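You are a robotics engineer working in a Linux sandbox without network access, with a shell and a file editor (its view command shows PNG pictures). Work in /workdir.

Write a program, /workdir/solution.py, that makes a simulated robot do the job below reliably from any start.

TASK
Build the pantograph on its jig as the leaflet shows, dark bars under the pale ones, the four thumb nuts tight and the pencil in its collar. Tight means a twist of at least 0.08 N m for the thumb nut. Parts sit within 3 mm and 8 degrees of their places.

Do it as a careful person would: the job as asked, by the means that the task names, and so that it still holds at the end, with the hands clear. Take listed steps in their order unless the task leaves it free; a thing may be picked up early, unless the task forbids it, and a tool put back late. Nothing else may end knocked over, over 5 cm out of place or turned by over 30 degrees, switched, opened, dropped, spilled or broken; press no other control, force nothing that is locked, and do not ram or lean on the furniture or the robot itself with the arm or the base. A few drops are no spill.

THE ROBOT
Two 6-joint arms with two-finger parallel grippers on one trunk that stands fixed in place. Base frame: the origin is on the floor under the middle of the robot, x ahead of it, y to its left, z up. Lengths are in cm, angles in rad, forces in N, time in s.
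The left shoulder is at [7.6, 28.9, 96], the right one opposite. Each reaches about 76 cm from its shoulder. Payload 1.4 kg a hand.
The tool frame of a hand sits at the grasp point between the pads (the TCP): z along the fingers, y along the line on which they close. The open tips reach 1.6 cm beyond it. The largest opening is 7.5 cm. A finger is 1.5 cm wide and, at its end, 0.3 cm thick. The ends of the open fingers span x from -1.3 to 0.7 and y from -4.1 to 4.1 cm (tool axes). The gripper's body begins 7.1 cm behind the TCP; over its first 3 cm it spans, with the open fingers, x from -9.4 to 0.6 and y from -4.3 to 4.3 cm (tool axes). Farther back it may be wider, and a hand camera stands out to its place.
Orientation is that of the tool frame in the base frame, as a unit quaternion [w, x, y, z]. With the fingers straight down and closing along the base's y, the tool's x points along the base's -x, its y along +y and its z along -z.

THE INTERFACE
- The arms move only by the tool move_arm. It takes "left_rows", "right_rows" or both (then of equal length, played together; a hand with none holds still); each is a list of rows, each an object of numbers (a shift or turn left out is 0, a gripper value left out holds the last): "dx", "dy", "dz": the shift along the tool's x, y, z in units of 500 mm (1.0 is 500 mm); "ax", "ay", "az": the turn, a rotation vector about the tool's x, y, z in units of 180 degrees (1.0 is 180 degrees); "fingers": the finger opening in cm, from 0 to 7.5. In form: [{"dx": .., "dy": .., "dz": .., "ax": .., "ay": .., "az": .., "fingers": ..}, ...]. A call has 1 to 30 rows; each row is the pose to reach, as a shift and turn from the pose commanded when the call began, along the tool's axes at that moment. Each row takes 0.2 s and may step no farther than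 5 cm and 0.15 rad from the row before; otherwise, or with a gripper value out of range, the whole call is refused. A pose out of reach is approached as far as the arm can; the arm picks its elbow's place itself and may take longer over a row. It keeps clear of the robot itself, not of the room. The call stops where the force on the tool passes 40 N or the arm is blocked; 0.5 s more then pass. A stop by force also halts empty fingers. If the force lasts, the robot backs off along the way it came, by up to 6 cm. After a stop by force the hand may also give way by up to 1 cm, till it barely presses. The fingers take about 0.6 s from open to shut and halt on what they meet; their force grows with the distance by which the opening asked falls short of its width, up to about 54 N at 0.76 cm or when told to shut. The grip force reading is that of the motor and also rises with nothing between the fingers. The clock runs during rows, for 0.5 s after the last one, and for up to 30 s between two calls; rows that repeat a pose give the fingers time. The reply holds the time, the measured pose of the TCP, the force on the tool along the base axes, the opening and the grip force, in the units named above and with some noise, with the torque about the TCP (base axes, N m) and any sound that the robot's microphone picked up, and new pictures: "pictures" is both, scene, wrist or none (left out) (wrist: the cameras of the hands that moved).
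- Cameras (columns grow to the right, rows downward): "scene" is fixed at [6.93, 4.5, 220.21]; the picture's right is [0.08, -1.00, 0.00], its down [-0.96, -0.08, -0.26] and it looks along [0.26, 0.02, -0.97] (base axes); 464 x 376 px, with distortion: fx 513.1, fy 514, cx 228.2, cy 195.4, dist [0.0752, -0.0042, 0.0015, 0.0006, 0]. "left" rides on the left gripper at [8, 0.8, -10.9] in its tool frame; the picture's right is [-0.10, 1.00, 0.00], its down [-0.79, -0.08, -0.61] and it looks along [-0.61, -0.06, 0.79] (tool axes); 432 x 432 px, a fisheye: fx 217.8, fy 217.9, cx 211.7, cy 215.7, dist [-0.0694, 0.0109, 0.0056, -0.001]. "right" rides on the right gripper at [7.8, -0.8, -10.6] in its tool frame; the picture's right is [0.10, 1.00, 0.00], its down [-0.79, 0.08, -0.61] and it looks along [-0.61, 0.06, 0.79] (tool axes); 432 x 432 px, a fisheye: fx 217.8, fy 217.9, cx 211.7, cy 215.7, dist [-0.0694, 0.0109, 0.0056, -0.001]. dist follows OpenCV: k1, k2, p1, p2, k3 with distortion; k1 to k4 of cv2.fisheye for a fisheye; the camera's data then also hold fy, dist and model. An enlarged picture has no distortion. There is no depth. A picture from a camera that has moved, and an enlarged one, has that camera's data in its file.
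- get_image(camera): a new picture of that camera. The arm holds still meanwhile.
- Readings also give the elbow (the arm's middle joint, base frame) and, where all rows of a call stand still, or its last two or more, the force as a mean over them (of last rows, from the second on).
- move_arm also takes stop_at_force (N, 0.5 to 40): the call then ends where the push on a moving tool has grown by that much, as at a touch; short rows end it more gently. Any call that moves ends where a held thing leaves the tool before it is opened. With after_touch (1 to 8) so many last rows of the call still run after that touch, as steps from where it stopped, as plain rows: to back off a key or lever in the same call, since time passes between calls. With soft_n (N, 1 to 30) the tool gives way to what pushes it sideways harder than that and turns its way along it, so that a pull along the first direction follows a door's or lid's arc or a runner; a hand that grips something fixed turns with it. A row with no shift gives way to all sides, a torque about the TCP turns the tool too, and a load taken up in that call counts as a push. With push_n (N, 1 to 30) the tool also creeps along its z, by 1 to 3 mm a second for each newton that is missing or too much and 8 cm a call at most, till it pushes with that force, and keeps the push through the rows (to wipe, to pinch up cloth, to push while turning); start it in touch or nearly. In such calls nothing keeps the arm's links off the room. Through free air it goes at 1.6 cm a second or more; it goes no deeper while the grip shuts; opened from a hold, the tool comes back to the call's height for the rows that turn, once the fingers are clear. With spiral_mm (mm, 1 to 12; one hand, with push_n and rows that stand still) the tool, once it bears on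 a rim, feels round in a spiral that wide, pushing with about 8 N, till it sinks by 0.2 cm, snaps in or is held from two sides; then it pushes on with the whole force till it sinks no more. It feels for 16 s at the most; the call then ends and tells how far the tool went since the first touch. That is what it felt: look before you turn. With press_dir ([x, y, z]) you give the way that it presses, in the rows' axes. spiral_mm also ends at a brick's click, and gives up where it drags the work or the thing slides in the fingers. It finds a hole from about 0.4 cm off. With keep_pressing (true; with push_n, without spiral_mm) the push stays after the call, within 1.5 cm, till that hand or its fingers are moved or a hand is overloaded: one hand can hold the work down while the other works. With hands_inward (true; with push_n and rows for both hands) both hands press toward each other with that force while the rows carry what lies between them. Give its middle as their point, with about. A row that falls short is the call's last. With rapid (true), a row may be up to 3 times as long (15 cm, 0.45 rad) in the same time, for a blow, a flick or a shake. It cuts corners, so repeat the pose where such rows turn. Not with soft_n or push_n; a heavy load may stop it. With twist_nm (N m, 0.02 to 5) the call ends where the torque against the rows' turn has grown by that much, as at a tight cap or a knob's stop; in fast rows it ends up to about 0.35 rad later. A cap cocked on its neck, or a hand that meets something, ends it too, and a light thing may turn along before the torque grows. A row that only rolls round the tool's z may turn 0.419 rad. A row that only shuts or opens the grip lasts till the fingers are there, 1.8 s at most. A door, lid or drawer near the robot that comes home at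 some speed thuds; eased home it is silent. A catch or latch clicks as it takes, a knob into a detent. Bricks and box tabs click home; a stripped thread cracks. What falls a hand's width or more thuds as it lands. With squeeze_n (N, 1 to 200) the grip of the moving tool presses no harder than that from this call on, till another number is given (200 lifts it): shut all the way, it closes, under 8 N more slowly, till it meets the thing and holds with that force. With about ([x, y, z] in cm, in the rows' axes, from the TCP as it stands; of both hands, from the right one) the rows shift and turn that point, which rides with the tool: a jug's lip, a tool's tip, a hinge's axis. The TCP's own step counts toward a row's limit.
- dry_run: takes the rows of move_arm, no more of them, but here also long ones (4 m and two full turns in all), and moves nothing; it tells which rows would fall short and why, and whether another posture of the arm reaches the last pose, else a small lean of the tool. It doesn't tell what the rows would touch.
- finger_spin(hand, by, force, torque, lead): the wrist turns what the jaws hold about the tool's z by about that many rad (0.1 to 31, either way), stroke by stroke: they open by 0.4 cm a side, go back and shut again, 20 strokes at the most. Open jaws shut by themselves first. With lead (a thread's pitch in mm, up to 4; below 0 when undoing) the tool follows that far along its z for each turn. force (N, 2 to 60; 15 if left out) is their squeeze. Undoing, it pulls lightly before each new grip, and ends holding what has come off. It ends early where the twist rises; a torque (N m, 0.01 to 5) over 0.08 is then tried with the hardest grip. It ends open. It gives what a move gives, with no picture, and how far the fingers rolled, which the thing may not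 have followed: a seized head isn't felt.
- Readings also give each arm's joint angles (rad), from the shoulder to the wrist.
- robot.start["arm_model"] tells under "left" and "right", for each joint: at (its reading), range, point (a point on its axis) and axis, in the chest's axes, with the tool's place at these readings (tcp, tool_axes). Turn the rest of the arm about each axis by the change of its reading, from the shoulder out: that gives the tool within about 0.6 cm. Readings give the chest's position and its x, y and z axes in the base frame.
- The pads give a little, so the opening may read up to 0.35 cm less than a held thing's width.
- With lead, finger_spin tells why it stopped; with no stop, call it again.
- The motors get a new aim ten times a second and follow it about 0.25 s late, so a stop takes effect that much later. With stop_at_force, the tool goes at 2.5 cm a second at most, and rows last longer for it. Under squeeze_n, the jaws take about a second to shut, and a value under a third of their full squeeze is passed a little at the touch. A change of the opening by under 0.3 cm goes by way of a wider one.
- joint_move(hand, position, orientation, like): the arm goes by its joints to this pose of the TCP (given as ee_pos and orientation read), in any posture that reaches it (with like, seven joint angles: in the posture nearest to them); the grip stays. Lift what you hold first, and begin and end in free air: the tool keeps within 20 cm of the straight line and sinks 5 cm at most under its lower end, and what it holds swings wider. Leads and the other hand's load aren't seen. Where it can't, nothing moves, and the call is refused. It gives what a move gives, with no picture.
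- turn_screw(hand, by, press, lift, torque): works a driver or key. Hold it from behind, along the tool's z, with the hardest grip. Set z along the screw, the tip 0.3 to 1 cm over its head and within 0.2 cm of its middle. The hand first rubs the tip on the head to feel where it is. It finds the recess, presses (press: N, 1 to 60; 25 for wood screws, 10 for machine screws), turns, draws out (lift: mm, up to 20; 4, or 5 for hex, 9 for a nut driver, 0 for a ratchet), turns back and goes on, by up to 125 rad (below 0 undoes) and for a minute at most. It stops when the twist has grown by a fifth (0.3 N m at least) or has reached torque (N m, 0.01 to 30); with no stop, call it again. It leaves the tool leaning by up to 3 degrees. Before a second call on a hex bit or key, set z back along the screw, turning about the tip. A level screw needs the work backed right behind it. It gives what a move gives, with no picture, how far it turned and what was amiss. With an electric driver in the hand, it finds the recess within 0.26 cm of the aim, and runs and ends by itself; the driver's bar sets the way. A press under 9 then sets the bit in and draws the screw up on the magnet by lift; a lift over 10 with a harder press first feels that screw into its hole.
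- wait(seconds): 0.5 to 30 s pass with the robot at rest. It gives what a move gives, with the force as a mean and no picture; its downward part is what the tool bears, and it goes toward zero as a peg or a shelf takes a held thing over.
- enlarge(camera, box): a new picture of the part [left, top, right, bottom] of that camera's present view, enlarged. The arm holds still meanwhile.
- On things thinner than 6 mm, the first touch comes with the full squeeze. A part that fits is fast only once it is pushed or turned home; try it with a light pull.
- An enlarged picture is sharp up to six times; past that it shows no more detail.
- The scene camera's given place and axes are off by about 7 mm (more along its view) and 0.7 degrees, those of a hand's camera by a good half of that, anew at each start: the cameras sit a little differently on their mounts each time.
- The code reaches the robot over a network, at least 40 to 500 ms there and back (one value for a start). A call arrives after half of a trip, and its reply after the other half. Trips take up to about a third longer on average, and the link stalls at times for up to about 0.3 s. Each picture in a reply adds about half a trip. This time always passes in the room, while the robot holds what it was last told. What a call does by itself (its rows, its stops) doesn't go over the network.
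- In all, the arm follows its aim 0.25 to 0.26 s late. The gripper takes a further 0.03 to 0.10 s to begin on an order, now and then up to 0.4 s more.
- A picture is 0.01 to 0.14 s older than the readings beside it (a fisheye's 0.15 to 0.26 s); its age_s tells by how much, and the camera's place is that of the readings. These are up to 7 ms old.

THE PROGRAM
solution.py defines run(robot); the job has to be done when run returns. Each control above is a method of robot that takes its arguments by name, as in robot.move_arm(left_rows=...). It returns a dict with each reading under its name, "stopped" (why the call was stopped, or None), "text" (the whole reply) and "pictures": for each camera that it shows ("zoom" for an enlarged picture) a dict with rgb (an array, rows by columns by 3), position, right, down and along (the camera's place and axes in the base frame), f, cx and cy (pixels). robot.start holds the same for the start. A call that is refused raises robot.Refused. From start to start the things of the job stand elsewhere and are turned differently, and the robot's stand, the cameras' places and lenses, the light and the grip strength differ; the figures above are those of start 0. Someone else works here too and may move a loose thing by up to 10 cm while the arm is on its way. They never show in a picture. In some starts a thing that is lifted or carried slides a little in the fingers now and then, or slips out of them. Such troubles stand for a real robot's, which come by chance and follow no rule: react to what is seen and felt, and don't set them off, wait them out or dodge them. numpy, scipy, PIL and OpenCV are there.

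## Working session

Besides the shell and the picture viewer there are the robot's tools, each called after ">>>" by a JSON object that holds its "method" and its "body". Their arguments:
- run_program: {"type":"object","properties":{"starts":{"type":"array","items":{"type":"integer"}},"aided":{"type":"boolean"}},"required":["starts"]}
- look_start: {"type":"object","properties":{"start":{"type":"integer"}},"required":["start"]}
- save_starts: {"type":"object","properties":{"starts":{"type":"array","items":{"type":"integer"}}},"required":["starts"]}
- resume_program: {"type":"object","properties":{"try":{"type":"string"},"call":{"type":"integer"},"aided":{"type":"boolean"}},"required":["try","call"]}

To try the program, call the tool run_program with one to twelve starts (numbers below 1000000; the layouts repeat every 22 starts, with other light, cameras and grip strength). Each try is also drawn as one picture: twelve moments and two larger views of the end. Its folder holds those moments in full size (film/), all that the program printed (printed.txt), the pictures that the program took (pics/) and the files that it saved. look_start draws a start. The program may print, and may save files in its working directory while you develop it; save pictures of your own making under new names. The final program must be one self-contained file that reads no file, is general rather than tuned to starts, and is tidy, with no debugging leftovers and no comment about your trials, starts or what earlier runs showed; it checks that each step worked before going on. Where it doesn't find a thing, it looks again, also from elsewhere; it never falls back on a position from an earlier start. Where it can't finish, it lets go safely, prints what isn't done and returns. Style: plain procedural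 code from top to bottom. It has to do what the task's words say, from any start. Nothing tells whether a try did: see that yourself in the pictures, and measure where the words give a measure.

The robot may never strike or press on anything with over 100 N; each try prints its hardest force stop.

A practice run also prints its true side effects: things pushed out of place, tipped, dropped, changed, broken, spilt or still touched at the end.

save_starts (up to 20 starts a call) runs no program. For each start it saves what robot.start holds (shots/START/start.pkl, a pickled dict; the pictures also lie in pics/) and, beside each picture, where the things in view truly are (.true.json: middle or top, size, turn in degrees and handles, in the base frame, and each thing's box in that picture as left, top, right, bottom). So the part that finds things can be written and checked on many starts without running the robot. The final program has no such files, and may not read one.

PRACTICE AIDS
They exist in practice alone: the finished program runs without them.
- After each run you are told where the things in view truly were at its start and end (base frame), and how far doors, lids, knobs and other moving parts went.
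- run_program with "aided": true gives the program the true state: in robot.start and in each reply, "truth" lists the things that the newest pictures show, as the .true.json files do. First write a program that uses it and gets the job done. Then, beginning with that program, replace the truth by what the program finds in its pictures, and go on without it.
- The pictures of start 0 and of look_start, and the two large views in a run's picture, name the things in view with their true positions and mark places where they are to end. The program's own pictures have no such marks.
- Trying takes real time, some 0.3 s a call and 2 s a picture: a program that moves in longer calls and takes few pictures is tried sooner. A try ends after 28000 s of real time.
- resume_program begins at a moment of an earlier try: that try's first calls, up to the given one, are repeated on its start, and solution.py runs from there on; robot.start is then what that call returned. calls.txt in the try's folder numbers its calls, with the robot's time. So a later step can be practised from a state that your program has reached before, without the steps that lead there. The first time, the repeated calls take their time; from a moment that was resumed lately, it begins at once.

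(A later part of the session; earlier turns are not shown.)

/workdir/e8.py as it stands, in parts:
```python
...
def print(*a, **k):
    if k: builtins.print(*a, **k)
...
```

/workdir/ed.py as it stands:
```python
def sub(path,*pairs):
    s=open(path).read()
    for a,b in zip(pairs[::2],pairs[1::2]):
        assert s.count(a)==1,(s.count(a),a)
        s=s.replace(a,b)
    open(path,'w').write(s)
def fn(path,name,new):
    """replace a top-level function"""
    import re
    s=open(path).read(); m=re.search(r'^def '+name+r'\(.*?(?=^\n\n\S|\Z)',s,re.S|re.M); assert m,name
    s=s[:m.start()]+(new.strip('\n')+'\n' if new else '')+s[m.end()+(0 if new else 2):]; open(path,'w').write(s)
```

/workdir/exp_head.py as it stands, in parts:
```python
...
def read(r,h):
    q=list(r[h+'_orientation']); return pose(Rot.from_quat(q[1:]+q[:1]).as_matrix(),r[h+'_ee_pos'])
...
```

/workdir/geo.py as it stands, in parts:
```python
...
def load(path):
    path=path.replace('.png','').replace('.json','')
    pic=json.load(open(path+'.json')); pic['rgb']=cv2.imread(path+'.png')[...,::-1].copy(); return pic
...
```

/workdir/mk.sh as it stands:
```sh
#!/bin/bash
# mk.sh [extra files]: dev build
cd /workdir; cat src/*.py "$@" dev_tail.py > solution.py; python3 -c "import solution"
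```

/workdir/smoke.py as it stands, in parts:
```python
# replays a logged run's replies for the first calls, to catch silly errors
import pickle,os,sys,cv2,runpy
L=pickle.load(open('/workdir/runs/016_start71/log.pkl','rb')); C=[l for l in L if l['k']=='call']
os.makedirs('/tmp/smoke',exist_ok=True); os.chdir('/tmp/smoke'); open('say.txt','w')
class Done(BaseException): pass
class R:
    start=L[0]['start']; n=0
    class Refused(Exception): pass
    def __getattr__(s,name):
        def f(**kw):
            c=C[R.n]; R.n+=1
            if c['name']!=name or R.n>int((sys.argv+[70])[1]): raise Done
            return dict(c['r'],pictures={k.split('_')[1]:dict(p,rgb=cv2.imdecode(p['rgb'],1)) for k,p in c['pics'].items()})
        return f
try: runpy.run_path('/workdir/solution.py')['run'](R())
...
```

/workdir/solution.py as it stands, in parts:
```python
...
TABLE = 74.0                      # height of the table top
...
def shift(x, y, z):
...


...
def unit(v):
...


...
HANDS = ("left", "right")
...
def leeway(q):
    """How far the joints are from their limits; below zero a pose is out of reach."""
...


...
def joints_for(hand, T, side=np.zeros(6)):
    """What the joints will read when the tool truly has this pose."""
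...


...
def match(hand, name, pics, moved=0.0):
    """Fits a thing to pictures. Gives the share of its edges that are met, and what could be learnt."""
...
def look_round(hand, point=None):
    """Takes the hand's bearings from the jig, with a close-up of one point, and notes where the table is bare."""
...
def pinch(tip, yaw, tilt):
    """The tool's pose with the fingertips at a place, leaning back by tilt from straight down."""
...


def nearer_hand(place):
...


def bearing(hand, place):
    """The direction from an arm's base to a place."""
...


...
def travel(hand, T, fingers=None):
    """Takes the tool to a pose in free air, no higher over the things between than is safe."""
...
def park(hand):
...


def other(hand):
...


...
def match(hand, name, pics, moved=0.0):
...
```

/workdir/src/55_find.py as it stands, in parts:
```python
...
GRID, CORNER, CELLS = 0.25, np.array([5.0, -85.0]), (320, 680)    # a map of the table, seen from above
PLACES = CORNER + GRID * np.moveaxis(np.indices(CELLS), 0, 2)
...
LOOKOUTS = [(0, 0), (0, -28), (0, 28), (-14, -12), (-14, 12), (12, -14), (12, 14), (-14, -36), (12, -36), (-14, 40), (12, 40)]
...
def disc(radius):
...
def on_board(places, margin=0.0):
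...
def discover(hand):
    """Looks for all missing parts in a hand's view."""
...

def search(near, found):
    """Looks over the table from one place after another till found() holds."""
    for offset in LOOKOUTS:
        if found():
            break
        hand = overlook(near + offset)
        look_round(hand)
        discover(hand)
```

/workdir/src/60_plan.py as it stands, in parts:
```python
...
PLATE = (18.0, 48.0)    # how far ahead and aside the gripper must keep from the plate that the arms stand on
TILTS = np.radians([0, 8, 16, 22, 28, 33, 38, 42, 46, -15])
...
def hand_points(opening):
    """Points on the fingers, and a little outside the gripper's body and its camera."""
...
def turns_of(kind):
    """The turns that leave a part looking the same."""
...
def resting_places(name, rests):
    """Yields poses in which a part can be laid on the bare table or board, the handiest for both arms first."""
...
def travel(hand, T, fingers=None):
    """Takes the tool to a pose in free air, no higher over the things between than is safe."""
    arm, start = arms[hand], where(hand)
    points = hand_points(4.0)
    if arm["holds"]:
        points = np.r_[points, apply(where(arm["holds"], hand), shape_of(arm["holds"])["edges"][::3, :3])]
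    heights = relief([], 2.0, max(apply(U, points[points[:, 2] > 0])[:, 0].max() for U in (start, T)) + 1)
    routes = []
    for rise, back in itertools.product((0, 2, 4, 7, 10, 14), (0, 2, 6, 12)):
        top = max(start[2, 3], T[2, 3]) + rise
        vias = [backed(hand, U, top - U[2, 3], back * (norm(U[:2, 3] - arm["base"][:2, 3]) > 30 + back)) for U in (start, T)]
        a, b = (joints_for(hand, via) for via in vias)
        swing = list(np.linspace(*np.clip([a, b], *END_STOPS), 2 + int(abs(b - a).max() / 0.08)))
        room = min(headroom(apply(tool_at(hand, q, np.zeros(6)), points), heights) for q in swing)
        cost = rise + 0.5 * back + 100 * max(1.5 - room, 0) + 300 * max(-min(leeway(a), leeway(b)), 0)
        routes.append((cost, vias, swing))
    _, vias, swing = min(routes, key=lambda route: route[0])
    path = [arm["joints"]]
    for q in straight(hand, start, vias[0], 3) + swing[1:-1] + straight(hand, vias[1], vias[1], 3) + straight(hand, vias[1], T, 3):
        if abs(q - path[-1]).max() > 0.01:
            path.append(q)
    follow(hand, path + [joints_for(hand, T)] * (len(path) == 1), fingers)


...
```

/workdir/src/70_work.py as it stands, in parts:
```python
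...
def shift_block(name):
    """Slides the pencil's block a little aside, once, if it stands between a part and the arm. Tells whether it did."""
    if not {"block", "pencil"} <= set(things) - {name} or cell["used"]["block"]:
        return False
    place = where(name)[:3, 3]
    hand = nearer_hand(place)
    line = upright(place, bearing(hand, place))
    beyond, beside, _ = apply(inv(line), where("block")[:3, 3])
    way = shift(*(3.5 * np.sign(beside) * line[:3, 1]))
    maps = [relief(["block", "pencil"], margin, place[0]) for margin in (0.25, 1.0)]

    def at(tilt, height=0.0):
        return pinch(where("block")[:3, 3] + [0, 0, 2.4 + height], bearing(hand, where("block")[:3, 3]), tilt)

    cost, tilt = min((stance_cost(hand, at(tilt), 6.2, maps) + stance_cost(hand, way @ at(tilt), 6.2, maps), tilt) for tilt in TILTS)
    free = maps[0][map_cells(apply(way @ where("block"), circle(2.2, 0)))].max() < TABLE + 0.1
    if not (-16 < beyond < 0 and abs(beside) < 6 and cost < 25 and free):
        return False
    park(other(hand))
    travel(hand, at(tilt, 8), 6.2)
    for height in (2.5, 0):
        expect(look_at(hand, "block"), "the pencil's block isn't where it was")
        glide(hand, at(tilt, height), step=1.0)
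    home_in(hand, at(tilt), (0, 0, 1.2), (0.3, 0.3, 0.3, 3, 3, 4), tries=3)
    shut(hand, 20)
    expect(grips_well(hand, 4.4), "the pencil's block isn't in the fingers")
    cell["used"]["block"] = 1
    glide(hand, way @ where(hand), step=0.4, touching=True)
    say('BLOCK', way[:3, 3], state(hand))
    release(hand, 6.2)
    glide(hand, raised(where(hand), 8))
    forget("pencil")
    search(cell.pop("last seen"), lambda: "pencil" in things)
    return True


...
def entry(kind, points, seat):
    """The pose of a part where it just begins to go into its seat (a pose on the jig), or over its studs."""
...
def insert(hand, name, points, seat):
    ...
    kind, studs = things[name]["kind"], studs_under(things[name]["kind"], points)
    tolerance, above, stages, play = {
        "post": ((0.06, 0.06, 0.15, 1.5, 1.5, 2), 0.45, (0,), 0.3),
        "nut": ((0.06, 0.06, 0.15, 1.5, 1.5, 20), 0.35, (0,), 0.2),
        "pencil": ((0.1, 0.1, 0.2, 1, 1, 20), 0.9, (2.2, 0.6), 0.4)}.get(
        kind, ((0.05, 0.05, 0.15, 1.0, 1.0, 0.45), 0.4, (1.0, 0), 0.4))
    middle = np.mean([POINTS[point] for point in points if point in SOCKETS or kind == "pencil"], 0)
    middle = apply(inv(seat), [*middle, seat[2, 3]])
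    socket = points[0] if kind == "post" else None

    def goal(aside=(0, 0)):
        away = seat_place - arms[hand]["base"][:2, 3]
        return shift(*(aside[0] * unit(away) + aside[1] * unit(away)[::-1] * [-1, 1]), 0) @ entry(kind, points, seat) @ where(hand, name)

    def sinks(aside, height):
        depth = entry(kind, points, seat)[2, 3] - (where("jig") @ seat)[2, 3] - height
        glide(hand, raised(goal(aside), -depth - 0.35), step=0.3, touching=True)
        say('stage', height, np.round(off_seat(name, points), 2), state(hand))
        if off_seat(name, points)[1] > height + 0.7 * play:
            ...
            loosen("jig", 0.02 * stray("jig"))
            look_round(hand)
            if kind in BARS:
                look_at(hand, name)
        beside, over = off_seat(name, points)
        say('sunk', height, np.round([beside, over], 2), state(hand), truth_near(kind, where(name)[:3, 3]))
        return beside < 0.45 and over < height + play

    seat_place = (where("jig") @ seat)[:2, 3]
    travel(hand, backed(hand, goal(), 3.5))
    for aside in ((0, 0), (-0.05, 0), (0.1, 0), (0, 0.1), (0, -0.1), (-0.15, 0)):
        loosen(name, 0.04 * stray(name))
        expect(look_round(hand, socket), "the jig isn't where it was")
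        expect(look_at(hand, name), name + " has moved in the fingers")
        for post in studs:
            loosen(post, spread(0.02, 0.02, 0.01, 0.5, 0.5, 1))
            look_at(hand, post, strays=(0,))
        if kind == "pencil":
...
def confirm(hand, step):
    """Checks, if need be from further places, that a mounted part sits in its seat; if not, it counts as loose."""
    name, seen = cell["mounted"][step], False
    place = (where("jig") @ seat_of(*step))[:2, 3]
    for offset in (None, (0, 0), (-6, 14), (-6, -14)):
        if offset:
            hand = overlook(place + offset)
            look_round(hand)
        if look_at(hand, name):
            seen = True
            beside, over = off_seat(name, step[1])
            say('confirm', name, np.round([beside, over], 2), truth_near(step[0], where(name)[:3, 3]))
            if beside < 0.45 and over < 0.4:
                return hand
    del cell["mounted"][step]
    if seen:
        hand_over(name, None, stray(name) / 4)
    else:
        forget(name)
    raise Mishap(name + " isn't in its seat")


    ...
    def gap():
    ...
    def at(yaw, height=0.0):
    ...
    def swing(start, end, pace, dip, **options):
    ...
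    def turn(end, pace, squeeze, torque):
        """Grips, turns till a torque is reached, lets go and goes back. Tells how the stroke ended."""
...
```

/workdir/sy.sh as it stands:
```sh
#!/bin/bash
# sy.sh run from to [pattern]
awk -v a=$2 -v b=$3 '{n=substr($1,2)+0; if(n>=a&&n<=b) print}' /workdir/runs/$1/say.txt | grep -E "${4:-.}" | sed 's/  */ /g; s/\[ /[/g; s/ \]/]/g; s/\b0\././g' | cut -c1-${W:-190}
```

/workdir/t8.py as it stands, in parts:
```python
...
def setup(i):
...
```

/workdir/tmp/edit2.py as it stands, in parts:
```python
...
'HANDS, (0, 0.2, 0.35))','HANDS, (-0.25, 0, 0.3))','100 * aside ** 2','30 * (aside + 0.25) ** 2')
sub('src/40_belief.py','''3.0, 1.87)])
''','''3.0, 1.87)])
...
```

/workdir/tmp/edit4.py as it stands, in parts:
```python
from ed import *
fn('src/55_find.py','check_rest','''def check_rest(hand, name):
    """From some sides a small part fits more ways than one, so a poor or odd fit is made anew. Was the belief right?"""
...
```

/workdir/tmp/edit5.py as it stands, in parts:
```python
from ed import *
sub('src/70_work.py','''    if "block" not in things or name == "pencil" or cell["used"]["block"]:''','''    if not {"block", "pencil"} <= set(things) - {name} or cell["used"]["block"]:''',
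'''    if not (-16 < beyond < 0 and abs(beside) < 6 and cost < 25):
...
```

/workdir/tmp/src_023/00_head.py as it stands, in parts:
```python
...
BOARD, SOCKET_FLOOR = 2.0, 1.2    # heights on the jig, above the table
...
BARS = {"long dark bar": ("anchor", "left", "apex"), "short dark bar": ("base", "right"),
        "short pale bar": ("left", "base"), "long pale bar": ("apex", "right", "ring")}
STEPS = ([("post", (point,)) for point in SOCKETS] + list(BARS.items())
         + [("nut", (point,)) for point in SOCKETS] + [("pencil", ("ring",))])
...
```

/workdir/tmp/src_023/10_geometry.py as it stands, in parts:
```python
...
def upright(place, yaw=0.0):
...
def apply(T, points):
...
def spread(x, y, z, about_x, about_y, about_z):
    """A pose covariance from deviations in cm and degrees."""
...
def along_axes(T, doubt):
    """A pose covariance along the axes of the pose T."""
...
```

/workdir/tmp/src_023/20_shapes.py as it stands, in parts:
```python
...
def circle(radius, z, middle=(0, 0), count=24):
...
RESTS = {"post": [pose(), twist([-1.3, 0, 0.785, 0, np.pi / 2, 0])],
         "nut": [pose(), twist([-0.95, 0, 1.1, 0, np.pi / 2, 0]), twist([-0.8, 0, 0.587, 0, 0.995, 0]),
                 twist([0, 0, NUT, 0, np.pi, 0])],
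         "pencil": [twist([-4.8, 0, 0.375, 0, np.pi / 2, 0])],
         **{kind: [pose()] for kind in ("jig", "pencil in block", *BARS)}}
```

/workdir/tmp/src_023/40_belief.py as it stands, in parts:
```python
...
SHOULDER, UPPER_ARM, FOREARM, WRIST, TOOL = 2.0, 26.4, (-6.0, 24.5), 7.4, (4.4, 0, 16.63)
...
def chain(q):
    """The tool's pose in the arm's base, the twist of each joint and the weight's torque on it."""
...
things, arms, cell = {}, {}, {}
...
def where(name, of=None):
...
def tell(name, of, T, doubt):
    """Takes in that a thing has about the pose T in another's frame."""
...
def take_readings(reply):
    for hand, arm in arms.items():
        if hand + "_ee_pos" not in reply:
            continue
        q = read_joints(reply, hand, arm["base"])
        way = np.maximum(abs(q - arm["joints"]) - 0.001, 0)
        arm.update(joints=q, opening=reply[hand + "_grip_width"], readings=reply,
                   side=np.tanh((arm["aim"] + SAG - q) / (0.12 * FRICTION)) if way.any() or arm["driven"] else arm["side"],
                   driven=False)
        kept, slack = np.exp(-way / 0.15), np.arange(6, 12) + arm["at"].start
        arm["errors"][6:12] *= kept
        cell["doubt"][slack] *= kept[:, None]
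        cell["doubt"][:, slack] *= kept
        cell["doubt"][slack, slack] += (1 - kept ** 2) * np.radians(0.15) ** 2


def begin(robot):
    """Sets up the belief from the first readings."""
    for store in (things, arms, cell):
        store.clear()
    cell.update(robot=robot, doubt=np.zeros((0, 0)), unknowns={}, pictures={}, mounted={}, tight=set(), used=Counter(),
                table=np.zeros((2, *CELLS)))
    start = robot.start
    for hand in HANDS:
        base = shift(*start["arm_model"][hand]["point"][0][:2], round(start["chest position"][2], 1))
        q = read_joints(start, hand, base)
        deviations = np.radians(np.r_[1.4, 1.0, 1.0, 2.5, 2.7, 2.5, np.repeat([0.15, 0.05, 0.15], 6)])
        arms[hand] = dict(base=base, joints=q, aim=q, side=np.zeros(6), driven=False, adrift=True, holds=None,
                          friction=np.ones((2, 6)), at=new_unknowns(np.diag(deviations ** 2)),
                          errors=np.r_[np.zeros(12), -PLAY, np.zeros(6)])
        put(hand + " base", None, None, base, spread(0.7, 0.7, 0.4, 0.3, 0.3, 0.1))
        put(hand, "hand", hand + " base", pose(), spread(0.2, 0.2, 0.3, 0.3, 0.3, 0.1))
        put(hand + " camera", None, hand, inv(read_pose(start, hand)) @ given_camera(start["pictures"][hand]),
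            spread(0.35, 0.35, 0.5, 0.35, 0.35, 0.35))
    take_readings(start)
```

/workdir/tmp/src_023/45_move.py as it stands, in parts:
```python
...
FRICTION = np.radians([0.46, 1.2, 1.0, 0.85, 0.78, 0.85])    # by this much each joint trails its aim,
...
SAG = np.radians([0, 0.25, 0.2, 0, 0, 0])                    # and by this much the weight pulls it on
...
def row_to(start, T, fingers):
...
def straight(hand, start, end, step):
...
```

```bash
cd /workdir; cat ed.py; python3 - <<'E'
import json,glob
for n in range(22):
    fs=glob.glob(f'shots/{n}/pics/*scene*.true.json')
    if not fs: print(n,'none'); continue
    d=json.load(open(fs[0]))
    L=d if isinstance(d,list) else d.get('things',d)
    out=[]
    for t in L:
        if 'leaf' in t['name'] or 'jig' in t['name'] : out.append((t['name'][:10],t.get('centre'),t.get('foot_top_z'),t.get('yaw')))
    print(n,out)
E
cat e9.py
```

```text
def sub(path,*pairs):
    s=open(path).read()
    for a,b in zip(pairs[::2],pairs[1::2]):
        assert s.count(a)==1,(s.count(a),a)
        s=s.replace(a,b)
    open(path,'w').write(s)
def fn(path,name,new):
    """replace a top-level function"""
    import re
    s=open(path).read(); m=re.search(r'^def '+name+r'\(.*?(?=^\n\n\S|\Z)',s,re.S|re.M); assert m,name
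    s=s[:m.start()]+(new.strip('\n')+'\n' if new else '')+s[m.end()+(0 if new else 2):]; open(path,'w').write(s)
0 [('pantograph', [45.7, -3.0, 76.5], [74.0, 78.9], -90.0)]
1 [('pantograph', [40.7, -3.0, 76.5], [74.0, 78.9], -90.0)]
2 [('pantograph', [55.7, -23.0, 76.5], [74.0, 78.9], -90.0)]
3 [('pantograph', [40.7, -3.0, 76.5], [74.0, 78.9], -90.0)]
4 [('pantograph', [45.7, -3.0, 76.5], [74.0, 78.9], -90.0)]
5 [('pantograph', [45.7, 27.0, 76.5], [74.0, 78.9], -90.0)]
6 [('pantograph', [45.7, -3.0, 76.5], [74.0, 78.9], -90.0)]
7 [('pantograph', [40.5, -2.0, 76.5], [74.0, 78.9], 84.0)]
8 [('pantograph', [45.7, 27.0, 76.5], [74.0, 78.9], -90.0)]
9 [('pantograph', [45.7, -3.0, 76.5], [74.0, 78.9], -90.0)]
10 [('pantograph', [45.7, -3.0, 76.5], [74.0, 78.9], -90.0)]
11 [('pantograph', [52.0, 0.3, 76.5], [74.0, 78.9], 88.0)]
12 [('pantograph', [49.9, -19.2, 76.5], [74.0, 78.9], 87.0)]
13 [('pantograph', [45.0, -14.3, 76.5], [74.0, 78.9], 79.0)]
14 [('pantograph', [45.7, -3.0, 76.5], [74.0, 78.9], -90.0)]
15 [('pantograph', [55.7, 7.0, 76.5], [74.0, 78.9], -90.0)]
16 [('pantograph', [55.7, -8.0, 76.5], [74.0, 78.9], -90.0)]
17 [('pantograph', [52.4, -14.5, 76.5], [74.0, 78.9], -91.0)]
18 [('pantograph', [50.7, -3.0, 76.5], [74.0, 78.9], -90.0)]
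19 [('pantograph', [46.7, -4.5, 76.5], [74.0, 78.9], 85.0)]
20 [('pantograph', [45.7, 27.0, 76.5], [74.0, 78.9], -90.0)]
21 [('pantograph', [45.7, -3.0, 76.5], [74.0, 78.9], -90.0)]


# ---- DEV: far nuts, block shift, check_rest
def one(n):
    for _ in range(4):
        if n not in things: take_stock()
        p = plan_move(n, where('jig') @ seat_of(things[n]['kind'], ('base',)))
        say('PLAN', n, p['key'], round(p['cost'], 1), round(p['to_grip'], 1), np.degrees(lean(where(n) @ p['grip'])).round())
        cell['used'].update([n, p['key']])
        if p['to_grip'] > 15 and shift_block(n): continue
        if np.isinf(p['cost']): return
        if attempt(pick, p['hand'], n, p['grip'], p['cost']):
            say('PICKED', state(p['hand']), arms[p['hand']]['joints'], truth_near(things[n]['kind'], where(n)[:3, 3]), where(n)[:3, 3]); return lay_down(p['hand'], p['stop'])
        clear_hands(); take_stock()
def build():
    global match
    d = lambda n: min(norm(where(n)[:2, 3] - arms[h]['base'][:2, 3]) for h in HANDS) + 50 * (where(n)[2, 2] < 0.9)
    one(max([n for n in things if n.startswith('nut')], key=d))
    keep = check_rest
    def forced(hand, name):
        global match
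        m = match
        def once(*a, **k):
            global match
            match = m; return (0,)
        match = once; T = where(name); out = keep(hand, name); match = m
        say('REST', name, out, difference(where(name), T)); return out
    globals()['check_rest'] = forced
    one(min([n for n in things if n.startswith('post')], key=lambda n: abs(d(n) - 40)))
    cell['mounted'].update(dict.fromkeys(STEPS, 0)); cell['tight'].add(0)
```

View /workdir/start0/pics/000_scene.png

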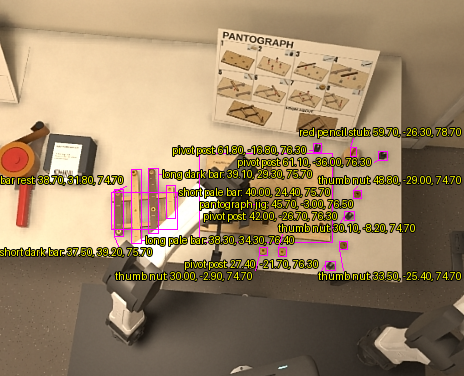

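```bash
cd /workdir; ls runs/024_start171; W=170 ./sy.sh 024_start171 0 400 'PLAN|BLOCK|TROUBLE|ident' | tail -40
```

```text
calls.txt
film
film.png
log.pkl
pics
printed.txt
say.txt
solution.py
[7 11s] ident l jig | jig True [50.8 -12. 76.] [.75 .35] [54.1 -13.6 74.] [-89. .] ([52.4, -14.5], [74.0, 78.9], -91.0, 0)
[29 53s] ident r post 0 | post True [70.5 -26. 75.1] [.79 .79 .79] [70.4 -25.9 74.] [43. .] ([68.7, -26.2], [74.0, 78.5], -48.0, 0)
[30 53s] ident r post 1 | post True [58.8 -47.5 75.1] [.72 .58 .4] [59. -47.6 74.] [148. .] ([57.2, -47.7], [74.0, 78.5], 145.0, 0)
[31 53s] ident r post 2 | post False [32.8 -12.8 75.1] [.23 .18 .14] ([38.1, -23.2], [74.0, 78.5], -94.0, 0)
[32 53s] ident r post 2 | post True [39.8 -23. 75.1] [.68 .67 .63] [39.8 -23.2 74.] [87. .] ([38.1, -23.2], [74.0, 78.5], -94.0, 0)
[33 53s] ident r post 3 | post False [48.2 15.8 75.1] [.26 .25 .19] ([38.1, -23.2], [74.0, 78.5], -94.0, 0)
[34 53s] ident r post 3 | post False [51. 16.8 75.1] [.25 .23 .18] ([38.1, -23.2], [74.0, 78.5], -94.0, 0)
[35 53s] ident r nut 0 | nut True [55.2 -38. 75.] [.87 .75 .75] [55.3 -38.3 74.] [107. .] ([53.6, -38.4], [74.0, 75.4], -147.0, 0)
[36 53s] ident r nut 1 | nut True [66.8 -48. 75.] [.82 .7 .7] [66.8 -48.3 74.] [108. .] ([65.0, -48.4], [74.0, 75.4], -125.0, 0)
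[39 65s] ident r short pale bar | short pale bar False [71. -38.2 75.6] [.2 .19 .17] ([57.6, 15.9], [75.4, 76.0], 24.0, 0)
[40 65s] ident r pencil | pencil in block True [69. -39.2 80.5] [.85] [68.3 -39.5 74.] [9. .] ([66.6, -39.7], [74.5, 83.0], 100.0, 1)
[41 65s] ident r post 3 | post True [44.2 -47.5 75.1] [.79 .78 .48] [44.1 -47.5 74.] [124. .] ([42.4, -47.6], [74.0, 78.5], -146.0, 0)
[42 65s] ident r nut 2 | nut True [76. -37.8 75.] [.76 .61 .6] [76. -37.7 74.] [72. .] ([74.4, -38.0], [74.0, 75.4], -179.0, 0)
[46 81s] ident l long dark bar | long dark bar True [56.5 20.8 75.6] [.6 .59 .59] [57.1 21. 75.3] [24. 2.] ([55.6, 20.5], [75.4, 76.0], 24.0, 0)
[49 81s] ident l long pale bar | long pale bar True [55.5 25.8 75.6] [.76 .76 .75] [55. 25.6 75.4] [24. .] ([53.6, 25.0], [75.4, 77.4], 24.0, 0)
[52 81s] ident l short dark bar | short dark bar True [53. 30.2 75.6] [.54 .52 .46] [52.8 30.2 75.6] [24. .] ([51.6, 29.6], [75.4, 76.0], 24.0, 0)
[55 81s] ident l short pale bar | short pale bar True [59.2 16.5 75.6] [.71 .71 .71] [59. 16.5 75.4] [24. 1.] ([57.6, 15.9], [75.4, 76.0], 24.0, 0)
[58 81s] ident l nut 3 | nut True [37.8 -16.5 75.] [.79 .71 .69] [37.7 -16.9 74.] [72. .] ([36.2, -17.2], [74.0, 75.4], 1.0, 0)
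[58 81s] PLAN nut 2 ('nut 2', 'left', 0) inf inf .0
[66 112s] BLOCK [-.368 -3.481 -.] lag [-.3 .4 -.6 .2 -.5 -.4] F [-1.9, -.2, .8] w 4.05
[71 120s] ident r pencil | pencil in block True [68.5 -43. 80.5] [.89] [67.8 -42.8 74.] [159. .] ([66.0, -43.2], [74.5, 83.0], 101.0, 1)
[71 120s] PLAN nut 2 ('nut 2', 'right', 12) 8.6 5.1 53.0
[76 138s] TROUBLE nut 2 isn't where it was
```

```bash
cd /workdir; cp -r src tmp/src_024; cat > tmp/edit1.py <<'E'
from ed import *
fn('src/55_find.py','overlook','''
def overlook(place, hand=None, craning=False):
    """Brings the camera of the nearer hand to where it sees the table round a place. Gives the hand."""
    hand = hand or nearer_hand(place)
    base = arms[hand]["base"][:2, 3]
    away = np.clip(place, [25, -60], [70, 60]) - base
    farther, height, tilt = (8, 25, 0.75) if craning else (0, 19, 0.3)
    tip = base + unit(away) * (np.clip(norm(away) - 6, 26, 48) + farther)
    park(other(hand))
    travel(hand, pinch([*tip, TABLE + height], bearing(hand, tip), tilt), None if arms[hand]["holds"] else 7.5)
    return hand
''')
fn('src/55_find.py','search','''
def search(near, found):
    """Looks over the table from one place after another, at last also behind things, till found() holds."""
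    for craning, offset in itertools.product((False, True), LOOKOUTS):
        if found():
            break
        hand = overlook(near + offset, craning=craning)
        look_round(hand)
        discover(hand)
''')
sub('src/70_work.py',
'''    """Slides the pencil's block a little aside, once, if it stands between a part and the arm. Tells whether it did."""
    if not {"block", "pencil"} <= set(things) - {name} or cell["used"]["block"]:
''','''    """Slides the pencil's block a little off its place if it stands between a part and the arm. Tells whether it did."""
    if not {"block", "pencil"} <= set(things) - {name}:
''',
'''    way = shift(*(3.5 * np.sign(beside) * line[:3, 1]))
''','''    offset = 3.5 * np.sign(beside - cell["block offset"] @ line[:3, 1]) * line[:3, 1]
    way = shift(*(offset - cell["block offset"]))
''',
'''abs(beside) < 6 and cost < 25 and free):''','''abs(beside) < 6 and norm(way[:3, 3]) > 2 and cost < 25 and free):''',
'''    cell["used"]["block"] = 1
''','''    cell["block offset"] = offset
''')
sub('src/40_belief.py','''                table=np.zeros((2, *CELLS)))
''','''                table=np.zeros((2, *CELLS)), block_offset=np.zeros(3))
''')
s=open('src/70_work.py').read().replace('cell["block offset"]','cell["block_offset"]'); open('src/70_work.py','w').write(s)
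E
PYTHONPATH=. python3 tmp/edit1.py; sed -i 's/"last seen"/"last_seen"/g' src/*.py
cat > fin.py <<'E'
import glob,re,ast
s=''.join(open(f).read() for f in sorted(glob.glob('/workdir/src/*.py')))
s=''.join(l for l in s.splitlines(True) if not re.match(r'\s*say\(',l))
assert not re.search(r'\b(say|state|truth_near|open)\(|truth',s)
open('/workdir/solution.py','w').write(s)
t=ast.parse(s)
names=[n.id for n in ast.walk(t) if isinstance(n,ast.Name) and isinstance(n.ctx,ast.Load)]
for n in t.body:
    if isinstance(n,(ast.FunctionDef,ast.ClassDef)) and n.name not in names: print('unused',n.name)
    if isinstance(n,ast.Assign):
        for m in ast.walk(n.targets[0]):
            if isinstance(m,ast.Name) and m.id not in names: print('unused',m.id)
for f in ast.walk(t):
    if isinstance(f,ast.FunctionDef):
        loads={n.id for n in ast.walk(f) if isinstance(n,ast.Name) and isinstance(n.ctx,ast.Load)}
        for n in ast.walk(f):
            if isinstance(n,ast.Name) and isinstance(n.ctx,ast.Store) and n.id not in loads and n.id!='_': print('unused local',f.name,n.id)
        for a in f.args.args:
            if a.arg not in loads: print('unused arg',f.name,a.arg)
print(len(s.splitlines()),'lines, longest',max(map(len,s.splitlines())), sum(len(l)>120 for l in s.splitlines()),'over 120')
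E
python3 fin.py; python3 smoke.py; python3 -m pyflakes solution.py 2>&1 | head
```

```text
unused wrapped
unused rays
1934 lines, longest 141 28 over 120
smoke ok after 69 calls
python3.13: No module named pyflakes
```

```bash
cd /workdir; cat > tmp/edit2.py <<'E'
from ed import *
import re
s=open('src/10_geometry.py').read()
keep=''.join(re.search(r'^def '+n+r'\(.*?(?=^\n\n\S|\Z)',s,re.S|re.M).group(0) for n in ('wrapped','rays'))
open('dev_tail.py','a').write(keep)
fn('src/10_geometry.py','wrapped',''); fn('src/10_geometry.py','rays','')
E
PYTHONPATH=. python3 tmp/edit2.py; grep -n '.\{121,\}' src/*.py | grep -v 'say('
```

```text
src/20_shapes.py:107:                 *[mark(circle(radius, 0), BRASS - 0.4, BRASS, width=CREASE, normal=(0, 0, -1)) for radius in (0.33, 0.7)])
src/40_belief.py:7:LINKS = np.array([(0, 0, 0), (SHOULDER, 0, 0), (0, 0, UPPER_ARM), (FOREARM[0], 0, FOREARM[1]), (0, 0, WRIST), (0, 0, 0)])
src/40_belief.py:39:    return STRAIGHT + [waist, shoulder, elbow, pitch - shoulder - elbow, -np.arcsin(R[1, 2]), np.arctan2(R[1, 0], R[1, 1])]
src/40_belief.py:188:                   side=np.tanh((arm["aim"] + SAG - q) / (0.12 * FRICTION)) if way.any() or arm["driven"] else arm["side"],
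src/45_move.py:34:        reply = cell["robot"].move_arm(**{hand + "_rows": [row_to(start, T, fingers) for _, T, fingers in part]}, **options)
src/45_move.py:50:        reply = cell["robot"].joint_move(hand=hand, position=arm["readings"][hand + "_ee_pos"], orientation=[w, x, y, z],
src/45_move.py:74:        arm["friction"] = np.clip(arm["friction"] + 0.45 * short * [side > 0, side < 0], [0.3, 0.6, 0.3, 0.3, 0.3, 0.3], 2.1)
src/55_find.py:9:PATCHES = {"jig": ("wood", 37, 23, BOARD), "long dark bar": ("dark", 24.9, 2, BAR), "long pale bar": ("wood", 24.9, 2, BAR),
src/55_find.py:13:LOOKOUTS = [(0, 0), (0, -28), (0, 28), (-14, -12), (-14, 12), (12, -14), (12, 14), (-14, -36), (12, -36), (-14, 40), (12, 40)]
src/55_find.py:22:    cv2.fillConvexPoly(image, cv2.convexHull(np.round((corners[:, 1::-1] - CORNER[::-1]) / GRID).astype(np.int32)), value)
src/55_find.py:81:        past, beside = abs(x * np.cos(yaw) + y * np.sin(yaw)) - length / 2, abs(y * np.cos(yaw) - x * np.sin(yaw)) - width / 2
src/55_find.py:89:        best[(cv2.dilate(weight, disc(2 * (kind in BARS and bool(cell["used"][kind])))) < 0.4) | on_board(PLACES) & (material == "wood")] = 0
src/55_find.py:99:                found += [(place, np.arctan2(*(b - a)[1::-1])) for place in ([a, b] if "long" in kind else [(a + b) / 2])]
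src/55_find.py:142:    return [(T, along_axes(T, spread(50, 50, 0.02, 0.2, 0.2, 10)), 0.08 * (abs(T[2, 2]) < 0.9) - 0.03 * (T[2, 2] < -0.9))
src/55_find.py:152:    tell(name, hand + " camera", frame, block_diag(np.eye(3) * across ** 2 + np.outer(view, view) * 1e3, np.eye(3) * 10))
src/60_plan.py:77:              for yaw in np.radians([0, 5, 10] if kind == "nut" else [0]) for tilt in np.radians([49, 51, 53, 54.5, 58])]
src/60_plan.py:102:    on_robot = (points[:, 0] + 0.4 * np.maximum(hand_points(opening)[:, 0], 0) < PLATE[0]) & (abs(points[:, 1]) < PLATE[1])
src/60_plan.py:133:    options = [(np.hypot(max(x, 30) - 6, abs(y) + 30) + 0.1 * abs(x - 30) + 6 * abs(np.cos(yaw)) * (kind in BARS), x, y, yaw, k)
src/60_plan.py:135:               for yaw in np.radians(range(0, 360 // len(turns_of(kind)), 15) if abs(rest[2, 2]) > 0.9 else range(0, 360, 30))]
src/60_plan.py:185:    ways = sorted(circle(4.5, 0), key=lambda way: -sum(worth[map_cells(outline + k * way)].mean() for k in (0.3, 0.6, 1)))
src/60_plan.py:210:        vias = [backed(hand, U, top - U[2, 3], back * (norm(U[:2, 3] - arm["base"][:2, 3]) > 30 + back)) for U in (start, T)]
src/60_plan.py:218:    for q in straight(hand, start, vias[0], 3) + swing[1:-1] + straight(hand, vias[1], vias[1], 3) + straight(hand, vias[1], T, 3):
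src/70_work.py:54:    for T in itertools.chain([] if place is None else [place], itertools.islice(resting_places(name, RESTS[kind][:2]), 250)):
src/70_work.py:93:    """Slides the pencil's block a little off its place if it stands between a part and the arm. Tells whether it did."""
src/70_work.py:107:    cost, tilt = min((stance_cost(hand, at(tilt), 6.2, maps) + stance_cost(hand, way @ at(tilt), 6.2, maps), tilt) for tilt in TILTS)
src/70_work.py:180:        return shift(*(aside[0] * unit(away) + aside[1] * unit(away)[::-1] * [-1, 1]), 0) @ entry(kind, points, seat) @ where(hand, name)
src/70_work.py:377:        tight = ending != "free" and gap() < 0.25 and any(turn(max(first - 0.6, last), 0.11, 45, 0.16) == "firm" for _ in range(3))
src/90_run.py:48:        if step in cell["mounted"] and not any(set(step[1]) & set(later[1]) for later in STEPS[k + 1:] if later in cell["mounted"]):
```

```bash
cd /workdir; cp -r src tmp/src_024b; cat > tmp/edit3.py <<'E'
from ed import *
sub('src/20_shapes.py','''normal=(0, 0, -1)) for radius in (0.33, 0.7)])''','''normal=(0, 0, -1))
                   for radius in (0.33, 0.7)])''')
sub('src/40_belief.py',
'''(0, 0, UPPER_ARM), (FOREARM[0], 0, FOREARM[1]), (0, 0, WRIST), (0, 0, 0)])''','''(0, 0, UPPER_ARM), (FOREARM[0], 0, FOREARM[1]),
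                  (0, 0, WRIST), (0, 0, 0)])''',
'''pitch - shoulder - elbow, -np.arcsin''','''pitch - shoulder - elbow,
                       -np.arcsin''',
'''        arm.update(joints=q, opening=reply[hand + "_grip_width"], readings=reply,
                   side=np.tanh((arm["aim"] + SAG - q) / (0.12 * FRICTION)) if way.any() or arm["driven"] else arm["side"],
                   driven=False)
''','''        if way.any() or arm["driven"]:
            arm["side"] = np.tanh((arm["aim"] + SAG - q) / (0.12 * FRICTION))
        arm.update(joints=q, opening=reply[hand + "_grip_width"], readings=reply, driven=False)
''')
sub('src/45_move.py',
'''        reply = cell["robot"].move_arm(**{hand + "_rows": [row_to(start, T, fingers) for _, T, fingers in part]}, **options)
''','''        options[hand + "_rows"] = [row_to(start, T, fingers) for _, T, fingers in part]
        reply = cell["robot"].move_arm(**options)
''',
'''"_ee_pos"], orientation=[w, x, y, z],
                                         like=''','''"_ee_pos"],
                                         orientation=[w, x, y, z], like=''',
'''[side > 0, side < 0], [0.3,''','''[side > 0, side < 0],
                                  [0.3,''')
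sub('src/55_find.py',
'''PATCHES = {"jig": ("wood", 37, 23, BOARD), "long dark''','''PATCHES = {"jig": ("wood", 37, 23, BOARD),
           "long dark''',
'''(12, 14), (-14, -36)''','''(12, 14),
            (-14, -36)''',
'''    cv2.fillConvexPoly(image, cv2.convexHull(np.round((corners[:, 1::-1] - CORNER[::-1]) / GRID).astype(np.int32)), value)
''','''    cells = np.round((corners[:, 1::-1] - CORNER[::-1]) / GRID).astype(np.int32)
    cv2.fillConvexPoly(image, cv2.convexHull(cells), value)
''',
'''        past, beside = abs(x * np.cos(yaw) + y * np.sin(yaw)) - length / 2, abs(y * np.cos(yaw) - x * np.sin(yaw)) - width / 2
''','''        past = abs(x * np.cos(yaw) + y * np.sin(yaw)) - length / 2
        beside = abs(y * np.cos(yaw) - x * np.sin(yaw)) - width / 2
''',
'''        best[(cv2.dilate(weight, disc(2 * (kind in BARS and bool(cell["used"][kind])))) < 0.4) | on_board(PLACES) & (material == "wood")] = 0
''','''        fallen = kind in BARS and cell["used"][kind] > 0
        best[(cv2.dilate(weight, disc(2 * fallen)) < 0.4) | on_board(PLACES) & (material == "wood")] = 0
''',
'''                found += [(place, np.arctan2(*(b - a)[1::-1])) for place in ([a, b] if "long" in kind else [(a + b) / 2])]
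''','''                middles = [a, b] if "long" in kind else [(a + b) / 2]
                found += [(middle, np.arctan2(*(b - a)[1::-1])) for middle in middles]
''',
'''    return [(T, along_axes(T, spread(50, 50, 0.02, 0.2, 0.2, 10)), 0.08 * (abs(T[2, 2]) < 0.9) - 0.03 * (T[2, 2] < -0.9))
            for T in poses]
''','''    doubt = spread(50, 50, 0.02, 0.2, 0.2, 10)
    return [(T, along_axes(T, doubt), 0.08 * (abs(T[2, 2]) < 0.9) - 0.03 * (T[2, 2] < -0.9)) for T in poses]
''',
'''    tell(name, hand + " camera", frame, block_diag(np.eye(3) * across ** 2 + np.outer(view, view) * 1e3, np.eye(3) * 10))
''','''    on_the_line = block_diag(np.eye(3) * across ** 2 + np.outer(view, view) * 1e3, np.eye(3) * 10)
    tell(name, hand + " camera", frame, on_the_line)
''')
sub('src/60_plan.py',
'''else [0]) for tilt in np.radians([49''','''else [0])
              for tilt in np.radians([49''',
'''    on_robot = (points[:, 0] + 0.4 * np.maximum(hand_points(opening)[:, 0], 0) < PLATE[0]) & (abs(points[:, 1]) < PLATE[1])
''','''    ahead = points[:, 0] + 0.4 * np.maximum(hand_points(opening)[:, 0], 0)
    on_robot = (ahead < PLATE[0]) & (abs(points[:, 1]) < PLATE[1])
''',
'''    options = [(np.hypot(max(x, 30) - 6, abs(y) + 30) + 0.1 * abs(x - 30) + 6 * abs(np.cos(yaw)) * (kind in BARS), x, y, yaw, k)
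               for x in range(24, 60) for y in range(-36, 37, 2) for k, rest in enumerate(rests)
               for yaw in np.radians(range(0, 360 // len(turns_of(kind)), 15) if abs(rest[2, 2]) > 0.9 else range(0, 360, 30))]
    taken = []
''','''    options, taken = [], []
    for x, y, (k, rest) in itertools.product(range(24, 60), range(-36, 37, 2), enumerate(rests)):
        remote = np.hypot(max(x, 30) - 6, abs(y) + 30) + 0.1 * abs(x - 30)
        yaws = np.radians(range(0, 360 // len(turns_of(kind)), 15) if abs(rest[2, 2]) > 0.9 else range(0, 360, 30))
        options += [(remote + 6 * abs(np.cos(yaw)) * (kind in BARS), x, y, yaw, k) for yaw in yaws]
''',
'''    ways = sorted(circle(4.5, 0), key=''','''    ways = sorted(circle(4.5, 0),
                  key=''',
'''> 30 + back)) for U in (start, T)]''','''> 30 + back))
                for U in (start, T)]''',
'''    path = [arm["joints"]]
    for q in straight(hand, start, vias[0], 3) + swing[1:-1] + straight(hand, vias[1], vias[1], 3) + straight(hand, vias[1], T, 3):
''','''    up = straight(hand, start, vias[0], 3)
    down = straight(hand, vias[1], vias[1], 3) + straight(hand, vias[1], T, 3)
    path = [arm["joints"]]
    for q in up + swing[1:-1] + down:
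''')
sub('src/70_work.py',
'''    for T in itertools.chain([] if place is None else [place], itertools.islice(resting_places(name, RESTS[kind][:2]), 250)):
''','''    elsewhere = itertools.islice(resting_places(name, RESTS[kind][:2]), 250)
    for T in itertools.chain([] if place is None else [place], elsewhere):
''',
'''"""Slides the pencil's block a little off its place if it stands between a part and the arm. Tells whether it did."""''',
'''"""Slides the pencil's block a little aside if it stands between a part and the arm. Tells whether it did."""''',
'''way @ at(tilt), 6.2, maps), tilt) for tilt in TILTS)''','''way @ at(tilt), 6.2, maps), tilt)
                     for tilt in TILTS)''',
'''        away = seat_place - arms[hand]["base"][:2, 3]
        return shift(*(aside[0] * unit(away) + aside[1] * unit(away)[::-1] * [-1, 1]), 0) @ entry(kind, points, seat) @ where(hand, name)
''','''        return shift(*apply(outward, [*aside, 0])) @ entry(kind, points, seat) @ where(hand, name)
''',
'''    seat_place = (where("jig") @ seat)[:2, 3]
''','',
'''    socket = points[0] if kind == "post" else None
''','''    socket = points[0] if kind == "post" else None
    outward = upright((0, 0, 0), bearing(hand, (where("jig") @ seat)[:3, 3]))
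''',
'''        tight = ending != "free" and gap() < 0.25 and any(turn(max(first - 0.6, last), 0.11, 45, 0.16) == "firm" for _ in range(3))
''','''        down = ending != "free" and gap() < 0.25
        tight = down and any(turn(max(first - 0.6, last), 0.11, 45, 0.16) == "firm" for _ in range(3))
''')
sub('src/90_run.py',
'''        if step in cell["mounted"] and not any(set(step[1]) & set(later[1]) for later in STEPS[k + 1:] if later in cell["mounted"]):
''','''        covered = any(set(step[1]) & set(later[1]) for later in STEPS[k + 1:] if later in cell["mounted"])
        if step in cell["mounted"] and not covered:
''')
E
PYTHONPATH=. python3 tmp/edit3.py; python3 fin.py; python3 smoke.py; cat rp.py; cat t8.py
```

```text
1937 lines, longest 120 0 over 120
smoke ok after 69 calls
from ov import *
import copy
class Fake:
    def __init__(s,start): s.start=start
def restore(L,P,s):
    for st,k in ((things,'things'),(arms,'arms'),(cell,'cell')): st.clear(); st.update(copy.deepcopy(s[k]))
    cell['used']=Counter(cell['used']); cell['table']=cell['table'].astype(float); cell['robot']=Fake(L[0]['start']); cell['pictures']={k:dec(P[v]) for k,v in s['pics'].items()}
def snaps(L): return [l for l in L if l['k']=='snap' and l['hand']]
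def truths(L): return [t for l in L if l['k']=='call' for t in l['r'].get('truth',[])]+L[0]['start']['truth']
# offline planning over layouts
from lib import *
import lib,sys
from multiprocessing import Pool
def setup(i):
    class R: start=pickle.load(open(f'shots/{i}/start.pkl','rb'))
    begin(R); seen=[]; n={}
    for cam in ('scene','left','right'):
        for t in json.load(open(f'shots/{i}/pics/000_{cam}.true.json'))['things']:
            if t['centre'] in seen: continue
            seen.append(t['centre']); kind={'pantograph jig':'jig','pivot post':'post','thumb nut':'nut','red pencil stub':'pencil'}.get(t['name'],t['name'])
            if kind not in SHAPES: continue
            name=kind
            if kind in('post','nut'): name=f'{kind} {n.get(kind,0)}'; n[kind]=n.get(kind,0)+1
            put(name,kind,None,true_pose(t),np.eye(6)*1e-6)
            if kind=='pencil': put('block','block',None,raised(true_pose(t),-.5),np.eye(6)*1e-6)
    j=where('jig')[:2,3]; cell['table'][:]=(PLACES[...,0]>j[0]-21)&(PLACES[...,0]<j[0]+15)&(abs(PLACES[...,1]-j[1])<45)
    mid=np.mean([where(b)[:2,3] for b in BARS if b in things],0); cell['table'][0]*=norm(PLACES-mid,axis=2)>13
def go(i):
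    setup(i); out=[]; t0=time.time()
    for step in STEPS:
        kind,points=step; seat=seat_of(kind,points); s=''
        for _ in range(5):
            loose=[n for n,t in things.items() if t['kind']==kind and t['carrier'] is None]
            if not loose: s='none'; break
            plan=min((plan_move(n,where('jig')@seat) for n in loose),key=lambda p:p['cost']); name=plan['name']
            s+=f"{plan['hand'][0].upper()}{np.degrees(lean(where(name)@plan['grip'])):.0f}:{plan['cost']:.0f}"+('' if plan['stop'] is None else '>')
            if plan['cost']>14: s+='@%.0f,%.0f'%tuple(where(name)[:2,3])
            if plan['stop'] is None: hand_over(name,'jig',0,where('jig')@seat); cell['mounted'][step]=name; break
            hand_over(name,None,0,plan['stop'])
        if kind=='nut' and loose:
            try: h,t,a,b=stroke_plan(name,cell['mounted'].get(('post',points))); s+=f"[{h[0]}{np.degrees(t):.0f},{np.degrees(a-b):.0f}]"
            except Mishap: s+='[none]'
            hand_over(name,'jig',0,raised(where(name),-.6))
        out.append(s)
    print(i,' '.join(out[:4]),'|',' '.join(out[4:8]),'|',' '.join(out[8:12]),'|',out[12],f'{time.time()-t0:.0f}s',flush=True)
if __name__=='__main__': Pool(2).map(go,list(map(int,sys.argv[1:])),1)
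```

```bash
cd /workdir; cp solution.py tmp/final_a.py; cp -r src tmp/src_025; head -5 lib.py; ./mk.sh; timeout 500 python3 t8.py 2 17; python3 - <<'E'
from t8 import *
setup(1)
for hand in HANDS:
  base=arms[hand]['base'][:2,3]
  for r in (26,37,48):
    tip=base+[r+8,0]; T=pinch([*tip,TABLE+25],0,.75); q=joints_for(hand,T); print(hand,r,q.round(2),leeway(q).round(2))
E
python3 fin.py; python3 smoke.py; cmp solution.py tmp/final_a.py
```

```text
import glob,os,pickle,json,time
os.environ['OPENBLAS_NUM_THREADS']='1'
from geo import load,save,tile,plot,read,rz
for f in sorted(glob.glob('/workdir/src/*.py')): exec(compile(open(f).read(),f,'exec'))
def overlay(pic,frame,group,others,sc=1.5,im=None,col=(0,255,255)):
17 R28:2 R16:1 R8:0 R46:5>R0:0 | L22:2 L8:3>R0:1 L16:3>R8:0 L0:3>R8:1 | R28:2[r38,112] R16:1[r22,136] R33:4[r8,208] L0:inf@74,-38[r0,216] | R38:4 20s
2 R28:2 R16:1 R8:1 R51:5>R0:0 | R22:3 L0:3>R8:1 R28:3 L8:4>R8:1 | R28:2[r38,96] R16:1[r22,144] R16:1[r16,184] R33:3[r0,216] | R55:9 21s
left 26 [ 0.   -0.27  2.09  0.57  1.57  0.  ] 0.76
left 37 [0.   0.15 1.7  0.54 1.57 0.  ] 0.91
left 48 [0.   0.61 1.06 0.72 1.57 0.  ] 0.51
right 26 [ 0.   -0.27  2.09  0.57  1.57  0.  ] 0.76
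right 37 [0.   0.15 1.7  0.54 1.57 0.  ] 0.91
right 48 [0.   0.61 1.06 0.72 1.57 0.  ] 0.51
1937 lines, longest 120 0 over 120
smoke ok after 69 calls
```

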